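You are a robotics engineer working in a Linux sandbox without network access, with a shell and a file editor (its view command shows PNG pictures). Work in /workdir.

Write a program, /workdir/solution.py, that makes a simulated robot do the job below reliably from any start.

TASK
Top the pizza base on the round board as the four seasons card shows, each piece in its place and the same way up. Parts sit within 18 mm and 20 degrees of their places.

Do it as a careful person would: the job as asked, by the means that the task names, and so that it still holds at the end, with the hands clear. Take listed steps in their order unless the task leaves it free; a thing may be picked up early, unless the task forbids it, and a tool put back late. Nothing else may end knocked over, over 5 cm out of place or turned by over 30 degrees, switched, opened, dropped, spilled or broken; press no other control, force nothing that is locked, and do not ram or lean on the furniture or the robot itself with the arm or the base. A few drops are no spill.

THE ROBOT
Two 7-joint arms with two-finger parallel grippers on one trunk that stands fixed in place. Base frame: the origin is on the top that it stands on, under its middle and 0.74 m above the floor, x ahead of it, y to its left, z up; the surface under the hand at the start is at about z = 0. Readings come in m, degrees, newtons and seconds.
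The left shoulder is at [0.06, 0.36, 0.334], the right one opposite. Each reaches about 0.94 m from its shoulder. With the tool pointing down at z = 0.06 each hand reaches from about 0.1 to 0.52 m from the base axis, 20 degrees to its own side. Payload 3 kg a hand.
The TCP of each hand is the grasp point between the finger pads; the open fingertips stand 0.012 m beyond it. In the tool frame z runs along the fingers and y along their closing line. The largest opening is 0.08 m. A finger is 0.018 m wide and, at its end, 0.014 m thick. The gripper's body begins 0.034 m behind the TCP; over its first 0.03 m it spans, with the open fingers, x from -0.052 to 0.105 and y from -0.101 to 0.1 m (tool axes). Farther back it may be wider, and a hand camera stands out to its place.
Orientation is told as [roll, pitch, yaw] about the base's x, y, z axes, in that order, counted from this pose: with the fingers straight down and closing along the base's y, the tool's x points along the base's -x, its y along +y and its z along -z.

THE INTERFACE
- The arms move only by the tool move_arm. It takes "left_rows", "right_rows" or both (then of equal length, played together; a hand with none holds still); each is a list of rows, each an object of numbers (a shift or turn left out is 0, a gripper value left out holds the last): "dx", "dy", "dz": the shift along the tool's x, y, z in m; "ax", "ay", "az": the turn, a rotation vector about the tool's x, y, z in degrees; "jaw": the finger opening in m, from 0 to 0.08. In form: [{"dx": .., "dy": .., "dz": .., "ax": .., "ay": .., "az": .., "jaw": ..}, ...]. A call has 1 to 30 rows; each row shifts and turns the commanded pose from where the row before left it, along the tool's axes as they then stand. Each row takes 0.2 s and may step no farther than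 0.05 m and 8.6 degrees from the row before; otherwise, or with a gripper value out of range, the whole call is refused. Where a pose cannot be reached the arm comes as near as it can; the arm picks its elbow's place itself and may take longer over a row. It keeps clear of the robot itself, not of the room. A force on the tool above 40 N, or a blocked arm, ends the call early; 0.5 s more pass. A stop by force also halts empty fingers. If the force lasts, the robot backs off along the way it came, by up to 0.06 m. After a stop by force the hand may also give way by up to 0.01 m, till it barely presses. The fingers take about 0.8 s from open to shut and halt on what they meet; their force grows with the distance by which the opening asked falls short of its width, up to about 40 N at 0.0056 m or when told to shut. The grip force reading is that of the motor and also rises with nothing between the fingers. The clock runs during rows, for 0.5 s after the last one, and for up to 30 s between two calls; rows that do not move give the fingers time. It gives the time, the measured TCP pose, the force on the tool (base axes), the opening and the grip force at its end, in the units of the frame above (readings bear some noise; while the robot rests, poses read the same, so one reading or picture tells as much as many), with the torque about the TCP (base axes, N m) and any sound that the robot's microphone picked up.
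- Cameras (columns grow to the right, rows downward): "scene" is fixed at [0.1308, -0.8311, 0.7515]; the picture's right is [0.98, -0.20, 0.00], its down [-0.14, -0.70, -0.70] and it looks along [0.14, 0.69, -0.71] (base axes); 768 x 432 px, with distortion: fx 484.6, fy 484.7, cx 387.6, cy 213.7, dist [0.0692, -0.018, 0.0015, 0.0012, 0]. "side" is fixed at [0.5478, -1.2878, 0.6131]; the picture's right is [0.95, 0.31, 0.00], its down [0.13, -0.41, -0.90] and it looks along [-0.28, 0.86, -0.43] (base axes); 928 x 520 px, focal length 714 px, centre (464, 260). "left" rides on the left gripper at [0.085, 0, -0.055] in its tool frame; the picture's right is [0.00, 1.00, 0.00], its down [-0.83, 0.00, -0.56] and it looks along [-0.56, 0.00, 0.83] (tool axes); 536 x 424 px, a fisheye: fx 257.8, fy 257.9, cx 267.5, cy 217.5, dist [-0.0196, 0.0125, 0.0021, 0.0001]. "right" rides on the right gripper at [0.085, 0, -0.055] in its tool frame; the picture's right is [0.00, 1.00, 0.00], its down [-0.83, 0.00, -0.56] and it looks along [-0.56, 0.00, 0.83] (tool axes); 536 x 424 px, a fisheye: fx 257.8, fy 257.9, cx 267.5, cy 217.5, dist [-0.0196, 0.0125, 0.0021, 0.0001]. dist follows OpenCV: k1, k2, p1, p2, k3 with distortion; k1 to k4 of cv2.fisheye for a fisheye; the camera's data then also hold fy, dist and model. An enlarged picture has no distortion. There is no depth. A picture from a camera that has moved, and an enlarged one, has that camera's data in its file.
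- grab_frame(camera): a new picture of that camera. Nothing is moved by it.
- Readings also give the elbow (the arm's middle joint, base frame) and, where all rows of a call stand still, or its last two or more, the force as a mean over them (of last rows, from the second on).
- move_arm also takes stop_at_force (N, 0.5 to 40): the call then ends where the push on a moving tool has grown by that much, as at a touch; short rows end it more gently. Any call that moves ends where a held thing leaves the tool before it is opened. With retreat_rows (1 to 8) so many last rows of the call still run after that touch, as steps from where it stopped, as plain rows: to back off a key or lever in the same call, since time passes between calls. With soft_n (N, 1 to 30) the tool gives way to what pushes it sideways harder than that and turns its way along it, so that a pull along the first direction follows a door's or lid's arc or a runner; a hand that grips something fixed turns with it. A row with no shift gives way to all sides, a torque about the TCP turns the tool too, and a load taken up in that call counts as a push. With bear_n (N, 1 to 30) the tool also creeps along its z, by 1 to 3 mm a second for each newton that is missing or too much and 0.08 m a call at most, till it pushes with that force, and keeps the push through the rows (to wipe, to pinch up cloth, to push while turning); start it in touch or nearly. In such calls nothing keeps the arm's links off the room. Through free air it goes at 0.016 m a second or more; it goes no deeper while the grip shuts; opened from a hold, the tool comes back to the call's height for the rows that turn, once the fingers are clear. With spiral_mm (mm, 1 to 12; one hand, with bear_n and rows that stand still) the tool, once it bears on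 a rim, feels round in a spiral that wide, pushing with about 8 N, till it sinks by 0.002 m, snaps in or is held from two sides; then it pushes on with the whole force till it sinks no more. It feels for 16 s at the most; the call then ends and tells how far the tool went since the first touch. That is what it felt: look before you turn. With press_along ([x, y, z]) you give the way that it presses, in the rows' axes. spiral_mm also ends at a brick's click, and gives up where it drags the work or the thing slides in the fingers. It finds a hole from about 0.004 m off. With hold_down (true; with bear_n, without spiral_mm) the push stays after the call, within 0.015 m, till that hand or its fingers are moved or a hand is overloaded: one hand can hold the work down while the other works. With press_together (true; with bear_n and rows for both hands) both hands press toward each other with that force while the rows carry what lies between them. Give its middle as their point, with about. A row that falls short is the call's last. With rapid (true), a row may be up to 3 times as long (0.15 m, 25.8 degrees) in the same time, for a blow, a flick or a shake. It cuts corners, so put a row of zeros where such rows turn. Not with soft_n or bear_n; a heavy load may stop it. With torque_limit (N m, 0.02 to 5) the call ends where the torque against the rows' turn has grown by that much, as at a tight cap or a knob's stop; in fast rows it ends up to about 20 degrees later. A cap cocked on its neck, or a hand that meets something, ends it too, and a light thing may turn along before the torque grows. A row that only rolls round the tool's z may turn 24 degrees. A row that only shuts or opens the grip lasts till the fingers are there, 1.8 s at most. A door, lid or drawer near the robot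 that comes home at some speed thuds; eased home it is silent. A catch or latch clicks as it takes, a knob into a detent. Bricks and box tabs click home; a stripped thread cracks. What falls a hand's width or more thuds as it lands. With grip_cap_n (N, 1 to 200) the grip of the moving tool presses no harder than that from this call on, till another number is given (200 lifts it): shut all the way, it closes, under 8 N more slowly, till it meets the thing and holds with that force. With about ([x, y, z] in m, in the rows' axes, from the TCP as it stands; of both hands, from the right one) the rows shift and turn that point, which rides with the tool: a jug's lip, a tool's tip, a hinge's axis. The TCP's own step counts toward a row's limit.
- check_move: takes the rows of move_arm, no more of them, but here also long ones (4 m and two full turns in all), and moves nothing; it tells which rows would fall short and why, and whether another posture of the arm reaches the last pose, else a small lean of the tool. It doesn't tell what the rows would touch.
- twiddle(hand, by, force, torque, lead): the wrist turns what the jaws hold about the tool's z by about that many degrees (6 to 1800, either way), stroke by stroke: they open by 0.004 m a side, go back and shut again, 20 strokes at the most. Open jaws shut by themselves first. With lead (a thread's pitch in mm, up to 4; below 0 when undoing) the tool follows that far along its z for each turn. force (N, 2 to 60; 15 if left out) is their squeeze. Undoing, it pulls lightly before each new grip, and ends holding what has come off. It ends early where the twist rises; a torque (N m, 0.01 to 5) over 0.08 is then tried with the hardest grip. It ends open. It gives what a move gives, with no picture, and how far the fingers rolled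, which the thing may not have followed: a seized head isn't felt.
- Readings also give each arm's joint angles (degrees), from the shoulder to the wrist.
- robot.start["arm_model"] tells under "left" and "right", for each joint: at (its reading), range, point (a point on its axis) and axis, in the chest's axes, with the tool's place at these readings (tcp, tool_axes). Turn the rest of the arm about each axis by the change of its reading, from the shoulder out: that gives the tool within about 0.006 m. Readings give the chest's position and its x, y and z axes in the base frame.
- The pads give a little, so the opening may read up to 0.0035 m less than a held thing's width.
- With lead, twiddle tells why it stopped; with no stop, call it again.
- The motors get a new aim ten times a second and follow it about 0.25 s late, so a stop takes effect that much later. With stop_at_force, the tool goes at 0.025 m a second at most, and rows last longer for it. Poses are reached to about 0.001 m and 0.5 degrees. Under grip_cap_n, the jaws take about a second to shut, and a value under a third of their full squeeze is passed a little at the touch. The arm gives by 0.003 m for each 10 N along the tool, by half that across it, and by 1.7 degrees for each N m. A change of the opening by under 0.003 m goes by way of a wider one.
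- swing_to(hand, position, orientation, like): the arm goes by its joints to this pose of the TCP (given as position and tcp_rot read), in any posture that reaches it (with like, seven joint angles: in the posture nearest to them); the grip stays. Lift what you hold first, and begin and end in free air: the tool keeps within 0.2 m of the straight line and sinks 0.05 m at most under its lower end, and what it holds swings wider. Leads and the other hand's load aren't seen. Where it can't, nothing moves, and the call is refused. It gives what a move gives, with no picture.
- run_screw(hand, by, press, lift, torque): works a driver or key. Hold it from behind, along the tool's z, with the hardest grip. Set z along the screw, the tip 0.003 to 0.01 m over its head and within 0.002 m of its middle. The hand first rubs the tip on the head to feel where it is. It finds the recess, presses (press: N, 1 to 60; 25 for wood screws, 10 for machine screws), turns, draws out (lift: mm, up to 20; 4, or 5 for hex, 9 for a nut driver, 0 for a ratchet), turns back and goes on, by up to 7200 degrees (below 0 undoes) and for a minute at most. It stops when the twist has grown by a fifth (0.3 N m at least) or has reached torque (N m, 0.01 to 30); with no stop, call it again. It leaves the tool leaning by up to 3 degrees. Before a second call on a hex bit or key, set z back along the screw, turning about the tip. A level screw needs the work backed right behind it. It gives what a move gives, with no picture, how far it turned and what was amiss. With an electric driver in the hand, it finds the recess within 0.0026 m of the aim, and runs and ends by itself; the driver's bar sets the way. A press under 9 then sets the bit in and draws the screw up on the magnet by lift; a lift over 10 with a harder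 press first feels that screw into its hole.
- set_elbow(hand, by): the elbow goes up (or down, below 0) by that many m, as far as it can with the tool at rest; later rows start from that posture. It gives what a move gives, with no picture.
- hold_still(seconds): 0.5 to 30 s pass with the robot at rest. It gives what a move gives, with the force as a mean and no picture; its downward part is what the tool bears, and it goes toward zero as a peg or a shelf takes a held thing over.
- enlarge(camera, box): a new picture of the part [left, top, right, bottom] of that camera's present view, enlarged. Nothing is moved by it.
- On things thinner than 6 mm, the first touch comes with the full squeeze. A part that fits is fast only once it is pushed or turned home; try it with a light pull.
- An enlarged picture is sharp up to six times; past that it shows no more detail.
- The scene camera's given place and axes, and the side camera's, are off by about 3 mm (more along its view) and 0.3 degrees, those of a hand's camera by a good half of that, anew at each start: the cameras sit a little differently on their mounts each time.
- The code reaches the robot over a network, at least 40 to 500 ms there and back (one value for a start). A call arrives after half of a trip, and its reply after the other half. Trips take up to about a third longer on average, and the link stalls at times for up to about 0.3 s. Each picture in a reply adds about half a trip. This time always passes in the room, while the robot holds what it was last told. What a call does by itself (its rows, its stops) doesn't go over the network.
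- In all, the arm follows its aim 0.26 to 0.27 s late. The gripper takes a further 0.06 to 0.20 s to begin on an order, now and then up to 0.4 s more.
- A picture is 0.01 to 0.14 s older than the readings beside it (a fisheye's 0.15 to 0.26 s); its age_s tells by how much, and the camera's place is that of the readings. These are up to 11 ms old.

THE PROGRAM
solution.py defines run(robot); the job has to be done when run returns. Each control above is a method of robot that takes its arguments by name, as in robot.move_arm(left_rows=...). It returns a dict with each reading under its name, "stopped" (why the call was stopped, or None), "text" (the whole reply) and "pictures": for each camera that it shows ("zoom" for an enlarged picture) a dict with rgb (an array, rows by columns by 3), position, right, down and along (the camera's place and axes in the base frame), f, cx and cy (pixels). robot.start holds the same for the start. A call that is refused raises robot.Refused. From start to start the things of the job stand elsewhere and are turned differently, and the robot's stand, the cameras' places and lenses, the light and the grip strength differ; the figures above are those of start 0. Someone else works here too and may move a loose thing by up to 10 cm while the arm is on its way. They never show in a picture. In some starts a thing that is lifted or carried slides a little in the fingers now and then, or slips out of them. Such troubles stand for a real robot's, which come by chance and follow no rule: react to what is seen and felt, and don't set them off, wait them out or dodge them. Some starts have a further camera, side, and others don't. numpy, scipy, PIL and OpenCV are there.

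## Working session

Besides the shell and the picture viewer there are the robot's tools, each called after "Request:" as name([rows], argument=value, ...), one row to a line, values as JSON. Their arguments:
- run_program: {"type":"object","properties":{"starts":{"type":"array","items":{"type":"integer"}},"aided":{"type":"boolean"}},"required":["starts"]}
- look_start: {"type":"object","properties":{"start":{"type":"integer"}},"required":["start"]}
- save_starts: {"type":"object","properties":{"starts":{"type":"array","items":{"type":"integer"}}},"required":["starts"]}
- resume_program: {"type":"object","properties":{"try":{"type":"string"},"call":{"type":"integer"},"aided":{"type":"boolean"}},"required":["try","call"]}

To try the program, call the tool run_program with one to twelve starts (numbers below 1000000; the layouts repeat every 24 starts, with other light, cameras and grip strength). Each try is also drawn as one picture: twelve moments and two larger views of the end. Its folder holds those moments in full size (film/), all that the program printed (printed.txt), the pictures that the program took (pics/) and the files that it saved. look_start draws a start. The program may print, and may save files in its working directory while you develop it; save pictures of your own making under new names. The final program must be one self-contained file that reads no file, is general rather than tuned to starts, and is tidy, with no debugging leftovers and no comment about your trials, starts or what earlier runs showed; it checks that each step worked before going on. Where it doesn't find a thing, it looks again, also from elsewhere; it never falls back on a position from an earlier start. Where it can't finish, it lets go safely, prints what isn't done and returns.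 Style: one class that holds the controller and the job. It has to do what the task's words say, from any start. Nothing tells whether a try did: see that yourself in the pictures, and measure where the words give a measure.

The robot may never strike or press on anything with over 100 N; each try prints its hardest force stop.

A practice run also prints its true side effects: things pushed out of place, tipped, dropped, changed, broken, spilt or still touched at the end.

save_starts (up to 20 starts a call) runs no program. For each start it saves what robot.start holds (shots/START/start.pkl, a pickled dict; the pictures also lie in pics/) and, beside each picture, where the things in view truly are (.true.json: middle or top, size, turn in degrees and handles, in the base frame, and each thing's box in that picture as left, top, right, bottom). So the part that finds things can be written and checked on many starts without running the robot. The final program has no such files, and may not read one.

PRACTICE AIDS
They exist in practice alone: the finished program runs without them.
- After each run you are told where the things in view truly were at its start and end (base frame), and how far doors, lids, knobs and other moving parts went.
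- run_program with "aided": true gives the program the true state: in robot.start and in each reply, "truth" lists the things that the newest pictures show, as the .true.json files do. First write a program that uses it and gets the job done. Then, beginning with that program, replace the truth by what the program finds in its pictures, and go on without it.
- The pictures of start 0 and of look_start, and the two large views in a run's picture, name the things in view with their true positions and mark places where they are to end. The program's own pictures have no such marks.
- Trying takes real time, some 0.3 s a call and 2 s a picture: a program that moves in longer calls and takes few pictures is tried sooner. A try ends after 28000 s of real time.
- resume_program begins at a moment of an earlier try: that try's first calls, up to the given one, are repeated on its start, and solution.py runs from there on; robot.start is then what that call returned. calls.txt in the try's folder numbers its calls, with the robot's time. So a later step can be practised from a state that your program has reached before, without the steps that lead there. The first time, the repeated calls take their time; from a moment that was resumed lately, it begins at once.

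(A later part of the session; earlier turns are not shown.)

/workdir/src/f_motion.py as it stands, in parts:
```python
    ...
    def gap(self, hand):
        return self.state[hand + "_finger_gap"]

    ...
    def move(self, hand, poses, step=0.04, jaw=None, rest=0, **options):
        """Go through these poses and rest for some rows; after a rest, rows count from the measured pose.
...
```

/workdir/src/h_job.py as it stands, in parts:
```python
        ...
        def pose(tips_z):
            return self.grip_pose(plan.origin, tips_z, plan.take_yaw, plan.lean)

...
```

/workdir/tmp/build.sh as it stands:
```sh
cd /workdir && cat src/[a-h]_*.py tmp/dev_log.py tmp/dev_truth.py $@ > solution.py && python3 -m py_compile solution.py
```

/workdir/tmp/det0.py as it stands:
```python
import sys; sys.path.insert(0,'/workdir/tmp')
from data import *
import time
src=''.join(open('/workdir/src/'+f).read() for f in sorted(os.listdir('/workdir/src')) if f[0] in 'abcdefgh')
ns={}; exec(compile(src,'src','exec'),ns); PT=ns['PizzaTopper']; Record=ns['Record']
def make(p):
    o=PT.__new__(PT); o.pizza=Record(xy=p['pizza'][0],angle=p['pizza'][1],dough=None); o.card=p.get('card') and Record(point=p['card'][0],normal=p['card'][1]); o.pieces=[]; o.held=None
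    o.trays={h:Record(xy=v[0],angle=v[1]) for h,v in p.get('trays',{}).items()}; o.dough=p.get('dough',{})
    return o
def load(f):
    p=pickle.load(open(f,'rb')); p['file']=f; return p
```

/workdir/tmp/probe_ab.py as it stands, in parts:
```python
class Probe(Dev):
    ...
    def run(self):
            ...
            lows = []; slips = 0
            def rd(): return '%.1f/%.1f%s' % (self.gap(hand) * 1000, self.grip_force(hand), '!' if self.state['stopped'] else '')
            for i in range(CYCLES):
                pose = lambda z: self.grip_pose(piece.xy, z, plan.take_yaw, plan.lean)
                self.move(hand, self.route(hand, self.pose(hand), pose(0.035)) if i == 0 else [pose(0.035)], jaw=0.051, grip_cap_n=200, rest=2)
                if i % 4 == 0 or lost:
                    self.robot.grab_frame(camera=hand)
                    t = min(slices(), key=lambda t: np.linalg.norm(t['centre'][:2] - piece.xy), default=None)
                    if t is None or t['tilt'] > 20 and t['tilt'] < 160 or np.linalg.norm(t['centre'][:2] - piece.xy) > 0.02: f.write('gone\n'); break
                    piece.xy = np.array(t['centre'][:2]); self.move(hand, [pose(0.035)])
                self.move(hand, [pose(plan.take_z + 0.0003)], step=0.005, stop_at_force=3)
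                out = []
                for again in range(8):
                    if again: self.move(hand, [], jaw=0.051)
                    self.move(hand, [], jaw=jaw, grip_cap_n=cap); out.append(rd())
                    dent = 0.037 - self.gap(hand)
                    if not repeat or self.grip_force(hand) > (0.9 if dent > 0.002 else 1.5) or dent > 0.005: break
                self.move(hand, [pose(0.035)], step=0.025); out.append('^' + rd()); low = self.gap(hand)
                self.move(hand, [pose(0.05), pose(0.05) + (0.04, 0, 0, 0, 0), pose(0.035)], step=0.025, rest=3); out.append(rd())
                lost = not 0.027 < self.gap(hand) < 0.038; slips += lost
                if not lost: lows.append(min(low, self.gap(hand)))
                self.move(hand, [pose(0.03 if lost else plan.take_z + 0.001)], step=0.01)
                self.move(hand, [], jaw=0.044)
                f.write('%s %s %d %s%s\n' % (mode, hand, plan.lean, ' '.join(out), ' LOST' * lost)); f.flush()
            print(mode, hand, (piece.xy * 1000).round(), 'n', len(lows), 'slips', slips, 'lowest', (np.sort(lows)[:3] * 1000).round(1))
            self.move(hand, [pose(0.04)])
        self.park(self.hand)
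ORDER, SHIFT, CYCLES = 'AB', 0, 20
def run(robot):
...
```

Request:
run_program(starts=[1012,112,71,41], aided=true)

```text
start 1012: the program ran to its end; ended at 1401 s after 801 calls; force stops 0; side effects: seasons mozzarella0 broken; seasons mozzarella2 broken; picture: runs/041_start1012/film.png
truly, at the start (base frame, m): mozzarella slice middle [0.23, -0.485, 0.015], turned -90.0 degrees; sausage slice middle [0.296, -0.484, 0.014], turned -53.0 degrees; sausage slice middle [0.362, -0.484, 0.014], turned -16.0 degrees; sausage slice middle [0.428, -0.484, 0.014], turned 21.0 degrees; mozzarella slice middle [0.248, 0.099, 0.015], turned -27.0 degrees; black olive middle [0.314, 0.103, 0.017], turned 10.0 degrees; black olive middle [0.38, 0.106, 0.017], turned 47.0 degrees; black olive middle [0.446, 0.109, 0.017], turned 84.0 degrees; mozzarella slice middle [0.248, 0.035, 0.015], turned 33.0 degrees; mushroom cap middle [0.314, 0.039, 0.016], turned 70.0 degrees; mushroom cap middle [0.38, 0.042, 0.016], turned 107.0 degrees; mushroom cap middle [0.446, 0.045, 0.016], turned 144.0 degrees; mozzarella slice middle [0.233, -0.421, 0.015], turned 90.0 degrees; tomato half middle [0.299, -0.42, 0.016], turned 127.0 degrees; tomato half middle [0.365, -0.42, 0.016], turned 164.0 degrees; tomato half middle [0.431, -0.42, 0.016], turned -159.0 degrees
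truly, at the end (base frame, m): mozzarella slice middle [0.232, -0.491, 0.013], turned -76.0 degrees; sausage slice middle [0.296, -0.484, 0.014], turned -53.0 degrees; sausage slice middle [0.362, -0.484, 0.014], turned -16.0 degrees; sausage slice middle [0.428, -0.484, 0.014], turned 21.0 degrees; mozzarella slice middle [0.245, 0.098, 0.015], turned -40.0 degrees; black olive middle [0.314, 0.103, 0.017], turned 10.0 degrees; black olive middle [0.38, 0.106, 0.017], turned 47.0 degrees; black olive middle [0.446, 0.11, 0.017], turned 84.0 degrees; mozzarella slice middle [0.244, 0.037, 0.013], turned 36.0 degrees; mushroom cap middle [0.314, 0.039, 0.016], turned 70.0 degrees; mushroom cap middle [0.38, 0.042, 0.016], turned 107.0 degrees; mushroom cap middle [0.446, 0.045, 0.016], turned 144.0 degrees; mozzarella slice middle [0.223, -0.422, 0.015], turned 89.0 degrees; tomato half middle [0.299, -0.42, 0.016], turned 127.0 degrees; tomato half middle [0.365, -0.42, 0.016], turned 164.0 degrees; tomato half middle [0.431, -0.42, 0.016], turned -159.0 degrees
A left [245.  99.] n 18 slips 2 lowest [28.5 29.3 29.7]
B left [247.  38.] n 20 slips 0 lowest [26.4 29.  29.5]
A right [ 222. -420.] n 20 slips 0 lowest [30.  31.1 32.4]
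B right [ 238. -491.] n 20 slips 0 lowest [31.2 31.3 31.4]

start 112: the program ran to its end; ended at 1273 s after 813 calls; force stops 2, the hardest at 40 N; side effects: seasons mozzarella0 broken; seasons mozzarella1 broken; seasons mozzarella2 broken; picture: runs/041_start112/film.png
truly, at the start (base frame, m): mozzarella slice middle [0.24, -0.456, 0.015], turned -96.0 degrees; sausage slice middle [0.306, -0.463, 0.014], turned -59.0 degrees; sausage slice middle [0.372, -0.47, 0.014], turned -22.0 degrees; sausage slice middle [0.437, -0.477, 0.014], turned 15.0 degrees; mozzarella slice middle [0.254, 0.114, 0.015], turned -34.0 degrees; black olive middle [0.32, 0.11, 0.017], turned 3.0 degrees; black olive middle [0.386, 0.106, 0.017], turned 40.0 degrees; black olive middle [0.452, 0.102, 0.017], turned 77.0 degrees; mozzarella slice middle [0.247, 0.05, 0.015], turned 26.0 degrees; mushroom cap middle [0.313, 0.046, 0.016], turned 63.0 degrees; mushroom cap middle [0.379, 0.042, 0.016], turned 100.0 degrees; mushroom cap middle [0.445, 0.038, 0.016], turned 137.0 degrees; mozzarella slice middle [0.25, -0.393, 0.015], turned 84.0 degrees; tomato half middle [0.316, -0.4, 0.016], turned 121.0 degrees; tomato half middle [0.381, -0.406, 0.016], turned 158.0 degrees; tomato half middle [0.447, -0.413, 0.016], turned -165.0 degrees
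truly, at the end (base frame, m): mozzarella slice middle [0.229, -0.453, 0.012], turned -112.0 degrees; sausage slice middle [0.306, -0.464, 0.014], turned -59.0 degrees; sausage slice middle [0.372, -0.47, 0.014], turned -22.0 degrees; sausage slice middle [0.438, -0.477, 0.014], turned 15.0 degrees; mozzarella slice middle [0.254, 0.111, 0.015], turned -40.0 degrees; black olive middle [0.322, 0.11, 0.017], turned 3.0 degrees; black olive middle [0.388, 0.105, 0.017], turned 40.0 degrees; black olive middle [0.454, 0.101, 0.017], turned 77.0 degrees; mozzarella slice middle [0.272, 0.054, 0.015], turned 36.0 degrees; mushroom cap middle [0.315, 0.046, 0.016], turned 63.0 degrees; mushroom cap middle [0.381, 0.042, 0.016], turned 100.0 degrees; mushroom cap middle [0.447, 0.038, 0.016], turned 137.0 degrees; mozzarella slice middle [0.249, -0.394, 0.015], turned 76.0 degrees; tomato half middle [0.316, -0.4, 0.016], turned 121.0 degrees; tomato half middle [0.381, -0.407, 0.016], turned 158.0 degrees; tomato half middle [0.447, -0.414, 0.016], turned -165.0 degrees
A left [251. 116.] n 19 slips 1 lowest [29.8 30.1 30.1]
B left [238.  53.] n 19 slips 1 lowest [30.2 30.4 30.7]
A right [ 248. -393.] n 20 slips 0 lowest [30.6 32.  32.1]
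B right [ 242. -455.] n 20 slips 0 lowest [30.4 32.  32.1]

start 71: the program ran to its end; ended at 1085 s after 697 calls; force stops 1, the hardest at 40 N; side effects: seasons mozzarella0 broken; seasons mozzarella2 broken; seasons mozzarella3 broken; picture: runs/041_start71/film.png
truly, at the start (base frame, m): mozzarella slice middle [0.262, -0.47, 0.015], turned -87.0 degrees; sausage slice middle [0.328, -0.467, 0.014], turned -50.0 degrees; sausage slice middle [0.394, -0.463, 0.014], turned -13.0 degrees; sausage slice middle [0.46, -0.46, 0.014], turned 24.0 degrees; mozzarella slice middle [0.192, 0.087, 0.015], turned -24.0 degrees; black olive middle [0.258, 0.094, 0.017], turned 13.0 degrees; black olive middle [0.324, 0.101, 0.017], turned 50.0 degrees; black olive middle [0.389, 0.107, 0.017], turned 87.0 degrees; mozzarella slice middle [0.196, 0.023, 0.015], turned 36.0 degrees; mushroom cap middle [0.262, 0.03, 0.016], turned 73.0 degrees; mushroom cap middle [0.327, 0.037, 0.016], turned 110.0 degrees; mushroom cap middle [0.393, 0.043, 0.016], turned 147.0 degrees; mozzarella slice middle [0.262, -0.406, 0.015], turned 93.0 degrees; tomato half middle [0.328, -0.403, 0.016], turned 130.0 degrees; tomato half middle [0.393, -0.399, 0.016], turned 167.0 degrees; tomato half middle [0.459, -0.396, 0.016], turned -156.0 degrees
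truly, at the end (base frame, m): mozzarella slice middle [0.27, -0.47, 0.015], turned -73.0 degrees; sausage slice middle [0.328, -0.467, 0.014], turned -50.0 degrees; sausage slice middle [0.394, -0.463, 0.014], turned -13.0 degrees; sausage slice middle [0.46, -0.46, 0.014], turned 24.0 degrees; mozzarella slice middle [0.193, 0.084, 0.015], turned -20.0 degrees; black olive middle [0.258, 0.094, 0.017], turned 13.0 degrees; black olive middle [0.324, 0.101, 0.017], turned 50.0 degrees; black olive middle [0.389, 0.107, 0.017], turned 87.0 degrees; mozzarella slice middle [0.212, 0.025, 0.012], turned 40.0 degrees; mushroom cap middle [0.262, 0.03, 0.016], turned 73.0 degrees; mushroom cap middle [0.327, 0.037, 0.016], turned 110.0 degrees; mushroom cap middle [0.393, 0.043, 0.016], turned 147.0 degrees; mozzarella slice middle [0.265, -0.404, 0.015], turned 107.0 degrees; tomato half middle [0.328, -0.403, 0.016], turned 130.0 degrees; tomato half middle [0.394, -0.399, 0.016], turned 167.0 degrees; tomato half middle [0.459, -0.396, 0.016], turned -156.0 degrees
A left [192.  85.] n 20 slips 0 lowest [30.7 31.3 31.9]
B left [215.  25.] n 20 slips 0 lowest [29.6 30.2 30.2]
A right [ 261. -404.] n 20 slips 0 lowest [27.2 27.7 28.9]
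B right [ 267. -470.] n 20 slips 0 lowest [30.1 30.3 30.5]

start 41: the program ran to its end; ended at 1350 s after 771 calls; force stops 0; side effects: seasons mozzarella0 broken; seasons mozzarella2 broken; picture: runs/041_start41/film.png
truly, at the start (base frame, m): mozzarella slice middle [0.242, -0.465, 0.015], turned -88.0 degrees; sausage slice middle [0.308, -0.463, 0.014], turned -51.0 degrees; sausage slice middle [0.374, -0.461, 0.014], turned -14.0 degrees; sausage slice middle [0.44, -0.459, 0.014], turned 23.0 degrees; mozzarella slice middle [0.19, 0.116, 0.015], turned -33.0 degrees; black olive middle [0.256, 0.112, 0.017], turned 4.0 degrees; black olive middle [0.322, 0.109, 0.017], turned 41.0 degrees; black olive middle [0.388, 0.105, 0.017], turned 78.0 degrees; mozzarella slice middle [0.183, 0.052, 0.015], turned 27.0 degrees; mushroom cap middle [0.249, 0.049, 0.016], turned 64.0 degrees; mushroom cap middle [0.315, 0.045, 0.016], turned 101.0 degrees; mushroom cap middle [0.381, 0.041, 0.016], turned 138.0 degrees; mozzarella slice middle [0.243, -0.401, 0.015], turned 92.0 degrees; tomato half middle [0.309, -0.399, 0.016], turned 129.0 degrees; tomato half middle [0.375, -0.397, 0.016], turned 166.0 degrees; tomato half middle [0.441, -0.395, 0.016], turned -157.0 degrees
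truly, at the end (base frame, m): mozzarella slice middle [0.249, -0.467, 0.011], turned -74.0 degrees; sausage slice middle [0.308, -0.463, 0.014], turned -51.0 degrees; sausage slice middle [0.374, -0.461, 0.014], turned -14.0 degrees; sausage slice middle [0.44, -0.459, 0.014], turned 23.0 degrees; mozzarella slice middle [0.185, 0.115, 0.015], turned -32.0 degrees; black olive middle [0.256, 0.112, 0.017], turned 4.0 degrees; black olive middle [0.322, 0.109, 0.017], turned 41.0 degrees; black olive middle [0.387, 0.105, 0.017], turned 78.0 degrees; mozzarella slice middle [0.184, 0.047, 0.011], turned 14.0 degrees; mushroom cap middle [0.249, 0.049, 0.016], turned 64.0 degrees; mushroom cap middle [0.315, 0.045, 0.016], turned 101.0 degrees; mushroom cap middle [0.381, 0.041, 0.016], turned 138.0 degrees; mozzarella slice middle [0.236, -0.402, 0.015], turned 96.0 degrees; tomato half middle [0.309, -0.399, 0.016], turned 129.0 degrees; tomato half middle [0.375, -0.397, 0.016], turned 166.0 degrees; tomato half middle [0.441, -0.395, 0.016], turned -157.0 degrees
A left [187. 115.] n 20 slips 0 lowest [29.4 31.4 32.2]
B left [183.  49.] n 20 slips 0 lowest [29.8 30.  30.1]
A right [ 238. -401.] n 20 slips 0 lowest [28.7 29.4 29.7]
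B right [ 250. -465.] n 20 slips 0 lowest [28.8 29.6 29.7]
```

```bash
cd /workdir && echo 112; grep '^A left' runs/041_start112/closures.txt | cut -c7-; echo 71;  grep '^A right' runs/041_start71/closures.txt | cut -c8-; python3 - <<'E'
import glob,re,numpy as np
rows=[]
for f in glob.glob('/workdir/runs/041*/closures.txt'):
    for l in open(f):
        if l[0]!='A': continue
        t=l.split()[3:]; i=[k for k,x in enumerate(t) if x[0]=='^'][0]
        v=lambda x:tuple(map(float,x.strip('^!').split('/')))
        rows.append((i,v(t[i-1]),v(t[i]),v(t[i+1]),'LOST' in l))
print(sum(r[0] for r in rows),'closures',len(rows),'picks')
print(' | '.join('%d:%.1f/%.1f>%.1f>%.1f'%(r[0],*r[1],r[2][0],r[3][0]) for r in sorted(rows,key=lambda r:min(r[2][0],r[3][0]))[:26]))
E
```

```text
112
 0 33.9/5.6 ^32.8/2.5 32.8/2.7
 0 34.3/1.2 ^34.3/1.0 34.3/1.0
 0 35.5/0.7 35.3/1.0 33.5/3.7 ^33.0/2.0 33.0/1.7
 0 32.8/4.1 ^32.4/2.0 32.4/2.0
 0 34.4/0.2 33.8/1.3 ^33.8/1.1 33.8/1.4
 0 34.6/0.7 34.6/1.0 ^34.6/0.9 34.6/0.6
 0 33.6/0.9 34.5/1.0 ^34.5/1.3 34.5/0.9
 0 33.6/1.4 ^33.6/1.3 33.6/1.9
 0 34.4/0.2 32.2/2.7 ^32.0/2.0 32.0/2.1
 0 33.1/1.2 ^33.4/1.0 33.3/1.1
 0 33.5/1.2 ^33.5/1.4 33.5/1.5
 0 32.4/3.4 ^31.9/2.3 31.9/2.3
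 0 34.2/1.4 ^34.3/0.4 34.3/0.4
 0 34.1/0.5 33.9/0.7 33.5/1.5 ^33.5/1.0 33.5/1.0
 0 34.2/0.7 34.1/1.1 ^34.1/0.7 34.1/1.1
 0 33.5/1.6 ^33.4/1.7 33.4/1.4
 0 34.7/0.8 33.9/0.6 31.5/2.3 ^28.6/15.3 26.6/4.6 LOST
 0 30.1/0.7 ^30.1/0.9 30.1/1.1
 0 39.9/0.1! 30.1/1.3 ^30.1/0.8 30.1/0.6
 0 29.8/1.2 ^29.8/0.8 29.8/1.0
71
 30 35.7/1.0 35.6/1.1 34.6/3.8 ^33.6/2.3 33.6/2.1
 30 35.0/1.3 35.4/2.0 ^35.5/1.3 35.5/1.4
 30 36.3/0.4 34.7/5.5 ^33.4/2.2 33.4/2.1
 30 33.1/5.2 ^30.0/0.1 29.1/4.3
 30 31.6/4.1 ^30.9/2.5 30.9/2.2
 30 31.2/5.0 ^30.4/2.6 30.4/2.7
 30 32.6/1.1 ^32.6/1.0 32.6/0.3
 30 32.6/0.8 32.1/1.1 ^32.1/1.5 32.1/0.8
 30 32.7/9.0 ^29.5/12.8 27.2/4.0
 30 32.4/1.6 ^32.2/1.0 32.4/1.0
 30 30.5/1.6 ^30.5/1.4 30.5/0.8
 30 29.7/1.5 ^29.7/2.1 29.7/1.8
 30 31.2/1.5 ^31.1/1.4 31.1/0.8
 30 30.8/8.5 ^28.9/2.0 28.9/2.5
 30 32.1/1.4 ^32.1/1.3 32.1/1.5
 30 32.3/1.1 ^32.3/0.7 32.3/1.1
 30 31.6/1.2 ^31.6/1.1 31.6/0.3
 30 28.3/5.3 ^27.7/2.8 27.7/3.6
 30 32.3/0.8 30.6/1.8 ^30.5/0.8 30.5/0.8
 30 32.4/1.1 ^32.4/0.4 32.4/0.7
309 closures 160 picks
7:34.4/1.6>22.6>0.2 | 4:32.4/7.5>30.1>19.8 | 3:31.5/2.3>28.6>26.6 | 1:32.7/9.0>29.5>27.2 | 1:28.3/5.3>27.7>27.7 | 2:32.1/8.9>28.5>29.7 | 5:30.5/0.2>28.7>30.7 | 1:30.8/8.5>28.9>28.9 | 1:33.1/5.2>30.0>29.1 | 1:29.6/3.4>29.3>30.1 | 1:31.2/7.7>29.4>30.1 | 2:33.1/8.0>29.9>29.4 | 2:35.4/7.9>29.7>31.5 | 1:30.9/6.4>29.7>30.5 | 1:29.7/1.5>29.7>29.7 | 1:30.8/0.3>29.7>30.3 | 1:29.8/1.2>29.8>29.8 | 5:34.4/1.9>30.0>31.4 | 2:30.1/9.3>30.1>30.1 | 1:30.1/0.7>30.1>30.1 | 2:30.1/1.3>30.1>30.1 | 1:31.2/5.0>30.4>30.4 | 1:30.5/1.6>30.5>30.5 | 2:30.6/1.8>30.5>30.5 | 2:33.1/2.4>30.6>31.4 | 1:33.5/7.5>30.7>31.5
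```

```bash
cd /workdir && python3 - <<'E'
s=open('tmp/probe_ab.py').read()
s=s.replace("ORDER, SHIFT, CYCLES = 'AB', 0, 20","ORDER, SHIFT, CYCLES = 'C', 0, 16")
s=s.replace("""                self.move(hand, [pose(0.035)], step=0.025); out.append('^' + rd()); low = self.gap(hand)
                self.move(hand, [pose(0.05), pose(0.05) + (0.04, 0, 0, 0, 0), pose(0.035)], step=0.025, rest=3); out.append(rd())
""","""                self.move(hand, [pose(0.055), pose(0.055) + (0.08, 0, 0, 0, 0), pose(0.055)], step=0.025, rest=2); out.append('^' + rd()); low = self.gap(hand)
                self.move(hand, [pose(0.03)], step=0.025, rest=2); out.append(rd())
""")
s=s.replace("lost = not 0.027 <","lost = not 0.025 <")
s=s.replace("else plan.take_z + 0.001)], step=0.01)","else plan.take_z + 0.001)], step=0.005, stop_at_force=3)")
s=s.replace("; f.flush()\n","; f.flush()\n                if not lost and lows[-1] < 0.0295: break\n")
s=s.replace("> 0.02: f.write('gone","> 0.025: f.write('gone")
open('tmp/probe_c.py','w').write(s)
E
sh tmp/build.sh tmp/probe_c.py && echo built
```

```text
built
```

Request:
run_program(starts=[1012,112,71,41,216,207], aided=true)

```text
start 1012: the program ran to its end; ended at 866 s after 468 calls; force stops 0; side effects: none; picture: runs/042_start1012/film.png
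truly, at the start (base frame, m): mozzarella slice middle [0.23, -0.485, 0.015], turned -90.0 degrees; sausage slice middle [0.296, -0.484, 0.014], turned -53.0 degrees; sausage slice middle [0.362, -0.484, 0.014], turned -16.0 degrees; sausage slice middle [0.428, -0.484, 0.014], turned 21.0 degrees; mozzarella slice middle [0.248, 0.099, 0.015], turned -27.0 degrees; black olive middle [0.314, 0.103, 0.017], turned 10.0 degrees; black olive middle [0.38, 0.106, 0.017], turned 47.0 degrees; black olive middle [0.446, 0.109, 0.017], turned 84.0 degrees; mozzarella slice middle [0.248, 0.035, 0.015], turned 33.0 degrees; mushroom cap middle [0.314, 0.039, 0.016], turned 70.0 degrees; mushroom cap middle [0.38, 0.042, 0.016], turned 107.0 degrees; mushroom cap middle [0.446, 0.045, 0.016], turned 144.0 degrees; mozzarella slice middle [0.233, -0.421, 0.015], turned 90.0 degrees; tomato half middle [0.299, -0.42, 0.016], turned 127.0 degrees; tomato half middle [0.365, -0.42, 0.016], turned 164.0 degrees; tomato half middle [0.431, -0.42, 0.016], turned -159.0 degrees
truly, at the end (base frame, m): mozzarella slice middle [0.233, -0.489, 0.015], turned -87.0 degrees; sausage slice middle [0.296, -0.484, 0.014], turned -53.0 degrees; sausage slice middle [0.362, -0.484, 0.014], turned -16.0 degrees; sausage slice middle [0.428, -0.484, 0.014], turned 21.0 degrees; mozzarella slice middle [0.344, 0.105, 0.015], turned -49.0 degrees; black olive middle [0.312, 0.103, 0.017], turned 11.0 degrees; black olive middle [0.38, 0.106, 0.017], turned 47.0 degrees; black olive middle [0.446, 0.109, 0.017], turned 84.0 degrees; mozzarella slice middle [0.251, 0.027, 0.015], turned 40.0 degrees; mushroom cap middle [0.314, 0.039, 0.016], turned 70.0 degrees; mushroom cap middle [0.38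, 0.042, 0.016], turned 107.0 degrees; mushroom cap middle [0.446, 0.045, 0.016], turned 144.0 degrees; mozzarella slice middle [0.231, -0.417, 0.015], turned 92.0 degrees; tomato half middle [0.299, -0.42, 0.016], turned 127.0 degrees; tomato half middle [0.365, -0.42, 0.016], turned 164.0 degrees; tomato half middle [0.431, -0.42, 0.016], turned -159.0 degrees
C left [254.  97.] n 9 slips 2 lowest [31.  31.  31.7]
C left [250.  29.] n 14 slips 2 lowest [30.5 30.6 30.7]
C right [ 232. -419.] n 16 slips 0 lowest [31.9 32.2 32.4]
C right [ 231. -487.] n 14 slips 2 lowest [33.7 34.9 35.1]

start 112: the program ran to its end; ended at 621 s after 364 calls; force stops 1, the hardest at 40 N; side effects: seasons mozzarella0 broken; picture: runs/042_start112/film.png
truly, at the start (base frame, m): mozzarella slice middle [0.24, -0.456, 0.015], turned -96.0 degrees; sausage slice middle [0.306, -0.463, 0.014], turned -59.0 degrees; sausage slice middle [0.372, -0.47, 0.014], turned -22.0 degrees; sausage slice middle [0.437, -0.477, 0.014], turned 15.0 degrees; mozzarella slice middle [0.254, 0.114, 0.015], turned -34.0 degrees; black olive middle [0.32, 0.11, 0.017], turned 3.0 degrees; black olive middle [0.386, 0.106, 0.017], turned 40.0 degrees; black olive middle [0.452, 0.102, 0.017], turned 77.0 degrees; mozzarella slice middle [0.247, 0.05, 0.015], turned 26.0 degrees; mushroom cap middle [0.313, 0.046, 0.016], turned 63.0 degrees; mushroom cap middle [0.379, 0.042, 0.016], turned 100.0 degrees; mushroom cap middle [0.445, 0.038, 0.016], turned 137.0 degrees; mozzarella slice middle [0.25, -0.393, 0.015], turned 84.0 degrees; tomato half middle [0.316, -0.4, 0.016], turned 121.0 degrees; tomato half middle [0.381, -0.406, 0.016], turned 158.0 degrees; tomato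 half middle [0.447, -0.413, 0.016], turned -165.0 degrees
truly, at the end (base frame, m): mozzarella slice middle [0.238, -0.457, 0.015], turned -102.0 degrees; sausage slice middle [0.306, -0.463, 0.014], turned -59.0 degrees; sausage slice middle [0.372, -0.47, 0.014], turned -22.0 degrees; sausage slice middle [0.437, -0.477, 0.014], turned 15.0 degrees; mozzarella slice middle [0.296, 0.115, 0.015], turned -45.0 degrees; black olive middle [0.328, 0.107, 0.017], turned 10.0 degrees; black olive middle [0.386, 0.106, 0.017], turned 40.0 degrees; black olive middle [0.452, 0.102, 0.017], turned 77.0 degrees; mozzarella slice middle [0.256, 0.054, 0.015], turned 36.0 degrees; mushroom cap middle [0.313, 0.046, 0.016], turned 63.0 degrees; mushroom cap middle [0.379, 0.042, 0.016], turned 100.0 degrees; mushroom cap middle [0.445, 0.038, 0.016], turned 137.0 degrees; mozzarella slice middle [0.246, -0.39, 0.015], turned 74.0 degrees; tomato half middle [0.316, -0.4, 0.016], turned 121.0 degrees; tomato half middle [0.381, -0.406, 0.016], turned 158.0 degrees; tomato half middle [0.447, -0.413, 0.016], turned -165.0 degrees
C left [252. 117.] n 4 slips 1 lowest [31.7 33.7 35. ]
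C left [255.  54.] n 8 slips 1 lowest [28.7 30.2 32.3]
C right [ 246. -390.] n 15 slips 1 lowest [30.9 31.5 31.5]
C right [ 239. -458.] n 13 slips 2 lowest [25.9 29.7 31. ]

start 71: the program ran to its end; ended at 262 s after 161 calls; force stops 0; side effects: seasons mozzarella1 broken; seasons mozzarella3 broken; picture: runs/042_start71/film.png
truly, at the start (base frame, m): mozzarella slice middle [0.262, -0.47, 0.015], turned -87.0 degrees; sausage slice middle [0.328, -0.467, 0.014], turned -50.0 degrees; sausage slice middle [0.394, -0.463, 0.014], turned -13.0 degrees; sausage slice middle [0.46, -0.46, 0.014], turned 24.0 degrees; mozzarella slice middle [0.192, 0.087, 0.015], turned -24.0 degrees; black olive middle [0.258, 0.094, 0.017], turned 13.0 degrees; black olive middle [0.324, 0.101, 0.017], turned 50.0 degrees; black olive middle [0.389, 0.107, 0.017], turned 87.0 degrees; mozzarella slice middle [0.196, 0.023, 0.015], turned 36.0 degrees; mushroom cap middle [0.262, 0.03, 0.016], turned 73.0 degrees; mushroom cap middle [0.327, 0.037, 0.016], turned 110.0 degrees; mushroom cap middle [0.393, 0.043, 0.016], turned 147.0 degrees; mozzarella slice middle [0.262, -0.406, 0.015], turned 93.0 degrees; tomato half middle [0.328, -0.403, 0.016], turned 130.0 degrees; tomato half middle [0.393, -0.399, 0.016], turned 167.0 degrees; tomato half middle [0.459, -0.396, 0.016], turned -156.0 degrees
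truly, at the end (base frame, m): mozzarella slice middle [0.286, -0.466, 0.015], turned -72.0 degrees; sausage slice middle [0.328, -0.467, 0.014], turned -50.0 degrees; sausage slice middle [0.394, -0.463, 0.014], turned -13.0 degrees; sausage slice middle [0.46, -0.46, 0.014], turned 24.0 degrees; mozzarella slice middle [0.193, 0.086, 0.015], turned -20.0 degrees; black olive middle [0.258, 0.094, 0.017], turned 13.0 degrees; black olive middle [0.324, 0.101, 0.017], turned 50.0 degrees; black olive middle [0.389, 0.107, 0.017], turned 87.0 degrees; mozzarella slice middle [0.266, -0.023, 0.011], turned 43.0 degrees; mushroom cap middle [0.262, 0.031, 0.016], turned 73.0 degrees; mushroom cap middle [0.327, 0.037, 0.016], turned 110.0 degrees; mushroom cap middle [0.393, 0.043, 0.016], turned 147.0 degrees; mozzarella slice middle [0.258, -0.406, 0.015], turned 95.0 degrees; tomato half middle [0.328, -0.403, 0.016], turned 130.0 degrees; tomato half middle [0.393, -0.399, 0.016], turned 167.0 degrees; tomato half middle [0.459, -0.396, 0.016], turned -156.0 degrees
C left [194.  86.] n 5 slips 0 lowest [27.8 31.  31.9]
C left [195.  23.] n 1 slips 2 lowest [33.]
C right [ 262. -406.] n 4 slips 0 lowest [28.1 35.1 35.6]
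C right [ 285. -467.] n 4 slips 2 lowest [29.3 35.  35.2]

start 41: the program ran to its end; ended at 918 s after 496 calls; force stops 0; side effects: none; picture: runs/042_start41/film.png
truly, at the start (base frame, m): mozzarella slice middle [0.242, -0.465, 0.015], turned -88.0 degrees; sausage slice middle [0.308, -0.463, 0.014], turned -51.0 degrees; sausage slice middle [0.374, -0.461, 0.014], turned -14.0 degrees; sausage slice middle [0.44, -0.459, 0.014], turned 23.0 degrees; mozzarella slice middle [0.19, 0.116, 0.015], turned -33.0 degrees; black olive middle [0.256, 0.112, 0.017], turned 4.0 degrees; black olive middle [0.322, 0.109, 0.017], turned 41.0 degrees; black olive middle [0.388, 0.105, 0.017], turned 78.0 degrees; mozzarella slice middle [0.183, 0.052, 0.015], turned 27.0 degrees; mushroom cap middle [0.249, 0.049, 0.016], turned 64.0 degrees; mushroom cap middle [0.315, 0.045, 0.016], turned 101.0 degrees; mushroom cap middle [0.381, 0.041, 0.016], turned 138.0 degrees; mozzarella slice middle [0.243, -0.401, 0.015], turned 92.0 degrees; tomato half middle [0.309, -0.399, 0.016], turned 129.0 degrees; tomato half middle [0.375, -0.397, 0.016], turned 166.0 degrees; tomato half middle [0.441, -0.395, 0.016], turned -157.0 degrees
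truly, at the end (base frame, m): mozzarella slice middle [0.244, -0.465, 0.015], turned -81.0 degrees; sausage slice middle [0.308, -0.463, 0.014], turned -51.0 degrees; sausage slice middle [0.374, -0.461, 0.014], turned -14.0 degrees; sausage slice middle [0.44, -0.459, 0.014], turned 23.0 degrees; mozzarella slice middle [0.244, 0.09, 0.015], turned -79.0 degrees; black olive middle [0.271, 0.108, 0.017], turned 21.0 degrees; black olive middle [0.322, 0.109, 0.017], turned 41.0 degrees; black olive middle [0.388, 0.105, 0.017], turned 78.0 degrees; mozzarella slice middle [0.185, 0.047, 0.015], turned 12.0 degrees; mushroom cap middle [0.249, 0.049, 0.016], turned 64.0 degrees; mushroom cap middle [0.315, 0.045, 0.016], turned 101.0 degrees; mushroom cap middle [0.381, 0.041, 0.016], turned 138.0 degrees; mozzarella slice middle [0.249, -0.4, 0.015], turned 96.0 degrees; tomato half middle [0.309, -0.399, 0.016], turned 129.0 degrees; tomato half middle [0.375, -0.397, 0.016], turned 166.0 degrees; tomato half middle [0.441, -0.395, 0.016], turned -157.0 degrees
C left [225. 114.] n 12 slips 3 lowest [31.3 31.3 32.6]
C left [184.  47.] n 12 slips 4 lowest [29.5 29.7 30.7]
C right [ 247. -400.] n 16 slips 0 lowest [30.  30.  30.8]
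C right [ 246. -465.] n 15 slips 1 lowest [30.7 33.1 33.1]

start 216: the program ran to its end; ended at 696 s after 408 calls; force stops 0; side effects: none; picture: runs/042_start216/film.png
truly, at the start (base frame, m): mozzarella slice middle [0.226, -0.477, 0.015], turned -89.0 degrees; sausage slice middle [0.292, -0.476, 0.014], turned -52.0 degrees; sausage slice middle [0.358, -0.475, 0.014], turned -15.0 degrees; sausage slice middle [0.424, -0.473, 0.014], turned 22.0 degrees; mozzarella slice middle [0.273, 0.114, 0.015], turned -31.0 degrees; black olive middle [0.339, 0.113, 0.017], turned 6.0 degrees; black olive middle [0.405, 0.111, 0.017], turned 43.0 degrees; black olive middle [0.471, 0.109, 0.017], turned 80.0 degrees; mozzarella slice middle [0.268, 0.05, 0.015], turned 29.0 degrees; mushroom cap middle [0.334, 0.049, 0.016], turned 66.0 degrees; mushroom cap middle [0.4, 0.047, 0.016], turned 103.0 degrees; mushroom cap middle [0.466, 0.046, 0.016], turned 140.0 degrees; mozzarella slice middle [0.228, -0.413, 0.015], turned 91.0 degrees; tomato half middle [0.294, -0.412, 0.016], turned 128.0 degrees; tomato half middle [0.36, -0.411, 0.016], turned 165.0 degrees; tomato half middle [0.426, -0.409, 0.016], turned -158.0 degrees
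truly, at the end (base frame, m): mozzarella slice middle [0.227, -0.476, 0.015], turned -80.0 degrees; sausage slice middle [0.292, -0.476, 0.014], turned -52.0 degrees; sausage slice middle [0.358, -0.475, 0.014], turned -15.0 degrees; sausage slice middle [0.424, -0.473, 0.014], turned 22.0 degrees; mozzarella slice middle [0.324, 0.128, 0.022], turned -36.0 degrees; black olive middle [0.339, 0.112, 0.017], turned 6.0 degrees; black olive middle [0.405, 0.111, 0.017], turned 43.0 degrees; black olive middle [0.471, 0.109, 0.017], turned 80.0 degrees; mozzarella slice middle [0.283, 0.051, 0.015], turned 36.0 degrees; mushroom cap middle [0.334, 0.049, 0.016], turned 66.0 degrees; mushroom cap middle [0.4, 0.047, 0.016], turned 103.0 degrees; mushroom cap middle [0.466, 0.046, 0.016], turned 140.0 degrees; mozzarella slice middle [0.271, -0.416, 0.021], turned 105.0 degrees; tomato half middle [0.296, -0.412, 0.016], turned 128.0 degrees; tomato half middle [0.36, -0.411, 0.016], turned 165.0 degrees; tomato half middle [0.426, -0.409, 0.016], turned -158.0 degrees
C left [273. 116.] n 13 slips 2 lowest [30.2 30.4 30.6]
C left [284.  50.] n 15 slips 1 lowest [30.2 30.5 30.8]
C right [ 228. -413.] n 2 slips 2 lowest [29.8 31.4]
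C right [ 225. -476.] n 15 slips 1 lowest [30.8 30.9 32. ]

start 207: the program ran to its end; ended at 623 s after 389 calls; force stops 0; side effects: none; picture: runs/042_start207/film.png
truly, at the start (base frame, m): mozzarella slice middle [0.243, -0.457, 0.015], turned -97.0 degrees; sausage slice middle [0.309, -0.465, 0.014], turned -60.0 degrees; sausage slice middle [0.374, -0.472, 0.014], turned -23.0 degrees; sausage slice middle [0.44, -0.48, 0.014], turned 14.0 degrees; mozzarella slice middle [0.26, 0.104, 0.015], turned -31.0 degrees; black olive middle [0.326, 0.102, 0.017], turned 6.0 degrees; black olive middle [0.392, 0.101, 0.017], turned 43.0 degrees; black olive middle [0.458, 0.099, 0.017], turned 80.0 degrees; mozzarella slice middle [0.256, 0.04, 0.015], turned 29.0 degrees; mushroom cap middle [0.322, 0.038, 0.016], turned 66.0 degrees; mushroom cap middle [0.388, 0.037, 0.016], turned 103.0 degrees; mushroom cap middle [0.454, 0.035, 0.016], turned 140.0 degrees; mozzarella slice middle [0.254, -0.394, 0.015], turned 83.0 degrees; tomato half middle [0.319, -0.402, 0.016], turned 120.0 degrees; tomato half middle [0.385, -0.409, 0.016], turned 157.0 degrees; tomato half middle [0.45, -0.417, 0.016], turned -166.0 degrees
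truly, at the end (base frame, m): mozzarella slice middle [0.27, -0.444, 0.015], turned -99.0 degrees; sausage slice middle [0.309, -0.465, 0.014], turned -60.0 degrees; sausage slice middle [0.374, -0.472, 0.014], turned -23.0 degrees; sausage slice middle [0.44, -0.48, 0.014], turned 14.0 degrees; mozzarella slice middle [0.297, 0.091, 0.015], turned -36.0 degrees; black olive middle [0.328, 0.103, 0.017], turned 5.0 degrees; black olive middle [0.392, 0.101, 0.017], turned 43.0 degrees; black olive middle [0.458, 0.099, 0.017], turned 80.0 degrees; mozzarella slice middle [0.257, 0.04, 0.015], turned 36.0 degrees; mushroom cap middle [0.322, 0.038, 0.016], turned 66.0 degrees; mushroom cap middle [0.388, 0.037, 0.016], turned 103.0 degrees; mushroom cap middle [0.454, 0.035, 0.016], turned 140.0 degrees; mozzarella slice middle [0.248, -0.397, 0.015], turned 75.0 degrees; tomato half middle [0.319, -0.402, 0.016], turned 120.0 degrees; tomato half middle [0.385, -0.409, 0.016], turned 157.0 degrees; tomato half middle [0.45, -0.417, 0.016], turned -166.0 degrees
C left [298.  91.] n 10 slips 6 lowest [31.8 33.4 33.4]
C left [253.  41.] n 15 slips 1 lowest [30.1 30.4 30.6]
C right [ 250. -396.] n 16 slips 0 lowest [31.4 32.3 32.3]
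C right [ 243. -457.] n 0 slips 0 lowest []
```

```bash
cd /workdir; ls; wc -l src/*.py; cat tmp/build.sh; cat tmp/score.py; ls runs | tail -20
```

```text
__pycache__
pics
runs
shots
solution.py
src
start0
tmp
   91 src/a_head.py
   73 src/b_geom.py
   71 src/c_pizza.py
   85 src/d_card.py
  133 src/e_pieces.py
  124 src/f_motion.py
  116 src/g_plan.py
  396 src/h_job.py
 1089 total
cd /workdir && cat src/[a-h]_*.py tmp/dev_log.py tmp/dev_truth.py $@ > solution.py && python3 -m py_compile solution.py
# scores aided runs from the truth beside the last pictures; lists setbacks and detector errors
from det0 import *
P={'mozzarella':[(a*32,b*32) for a in(1,-1) for b in(1,-1)]}
for k,(a,b) in dict(olive=(1,1),sausage=(1,-1),mushroom=(-1,1),tomato=(-1,-1)).items(): P[k]=[(a*x,b*y) for x,y in((86,26),(63.5,63.5),(26,86))]
import re
for d in sorted(d for pat in sys.argv[1:] for d in glob.glob('/workdir/runs/'+pat)):
    fs=sorted(glob.glob(d+'/p[0-9]*.pkl')); log=open(d+'/log.txt').read()
    L=[load(f) for f in fs[-6:]]; T=max((things(p) for p in L[::-1]),key=len); line=''
    if T:
        c,a=L[-1]['pizza']; worst=0; ang=0
        for k,pl in P.items():
            for q in pl:
                goal=c+PT.turn(a)@np.array(q)/1000; t=min((t for t in T if t['kind']==k),key=lambda t:np.linalg.norm(t['centre'][:2]-goal),default=None)
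                if t is None: worst=999; continue
                worst=max(worst,np.linalg.norm(t['centre'][:2]-goal)*1000)
                if k=='olive': ang=max(ang,abs(PT.wrap(t['yaw']-90-a)))
        line='n=%d worst %.1f mm, olive %.0f deg, tilt %.0f, pizza %s %.1f'%(len(T),worst,ang,max(t['tilt'] for t in T),(c*1000).round(),a)
    print(os.path.basename(d),line,'| pics',len(fs),'plans',log.count('PLAN'),"touches",log.count("STOP"),'sounds',log.count('SOUND'),re.findall('RECOVER (.*)',log))
038_start102
039_start107
039_start112
039_start123
039_start137
039_start141
039_start152
040_start230
040_start231
040_start232
041_start1012
041_start112
041_start41
041_start71
042_start1012
042_start112
042_start207
042_start216
042_start41
042_start71
```

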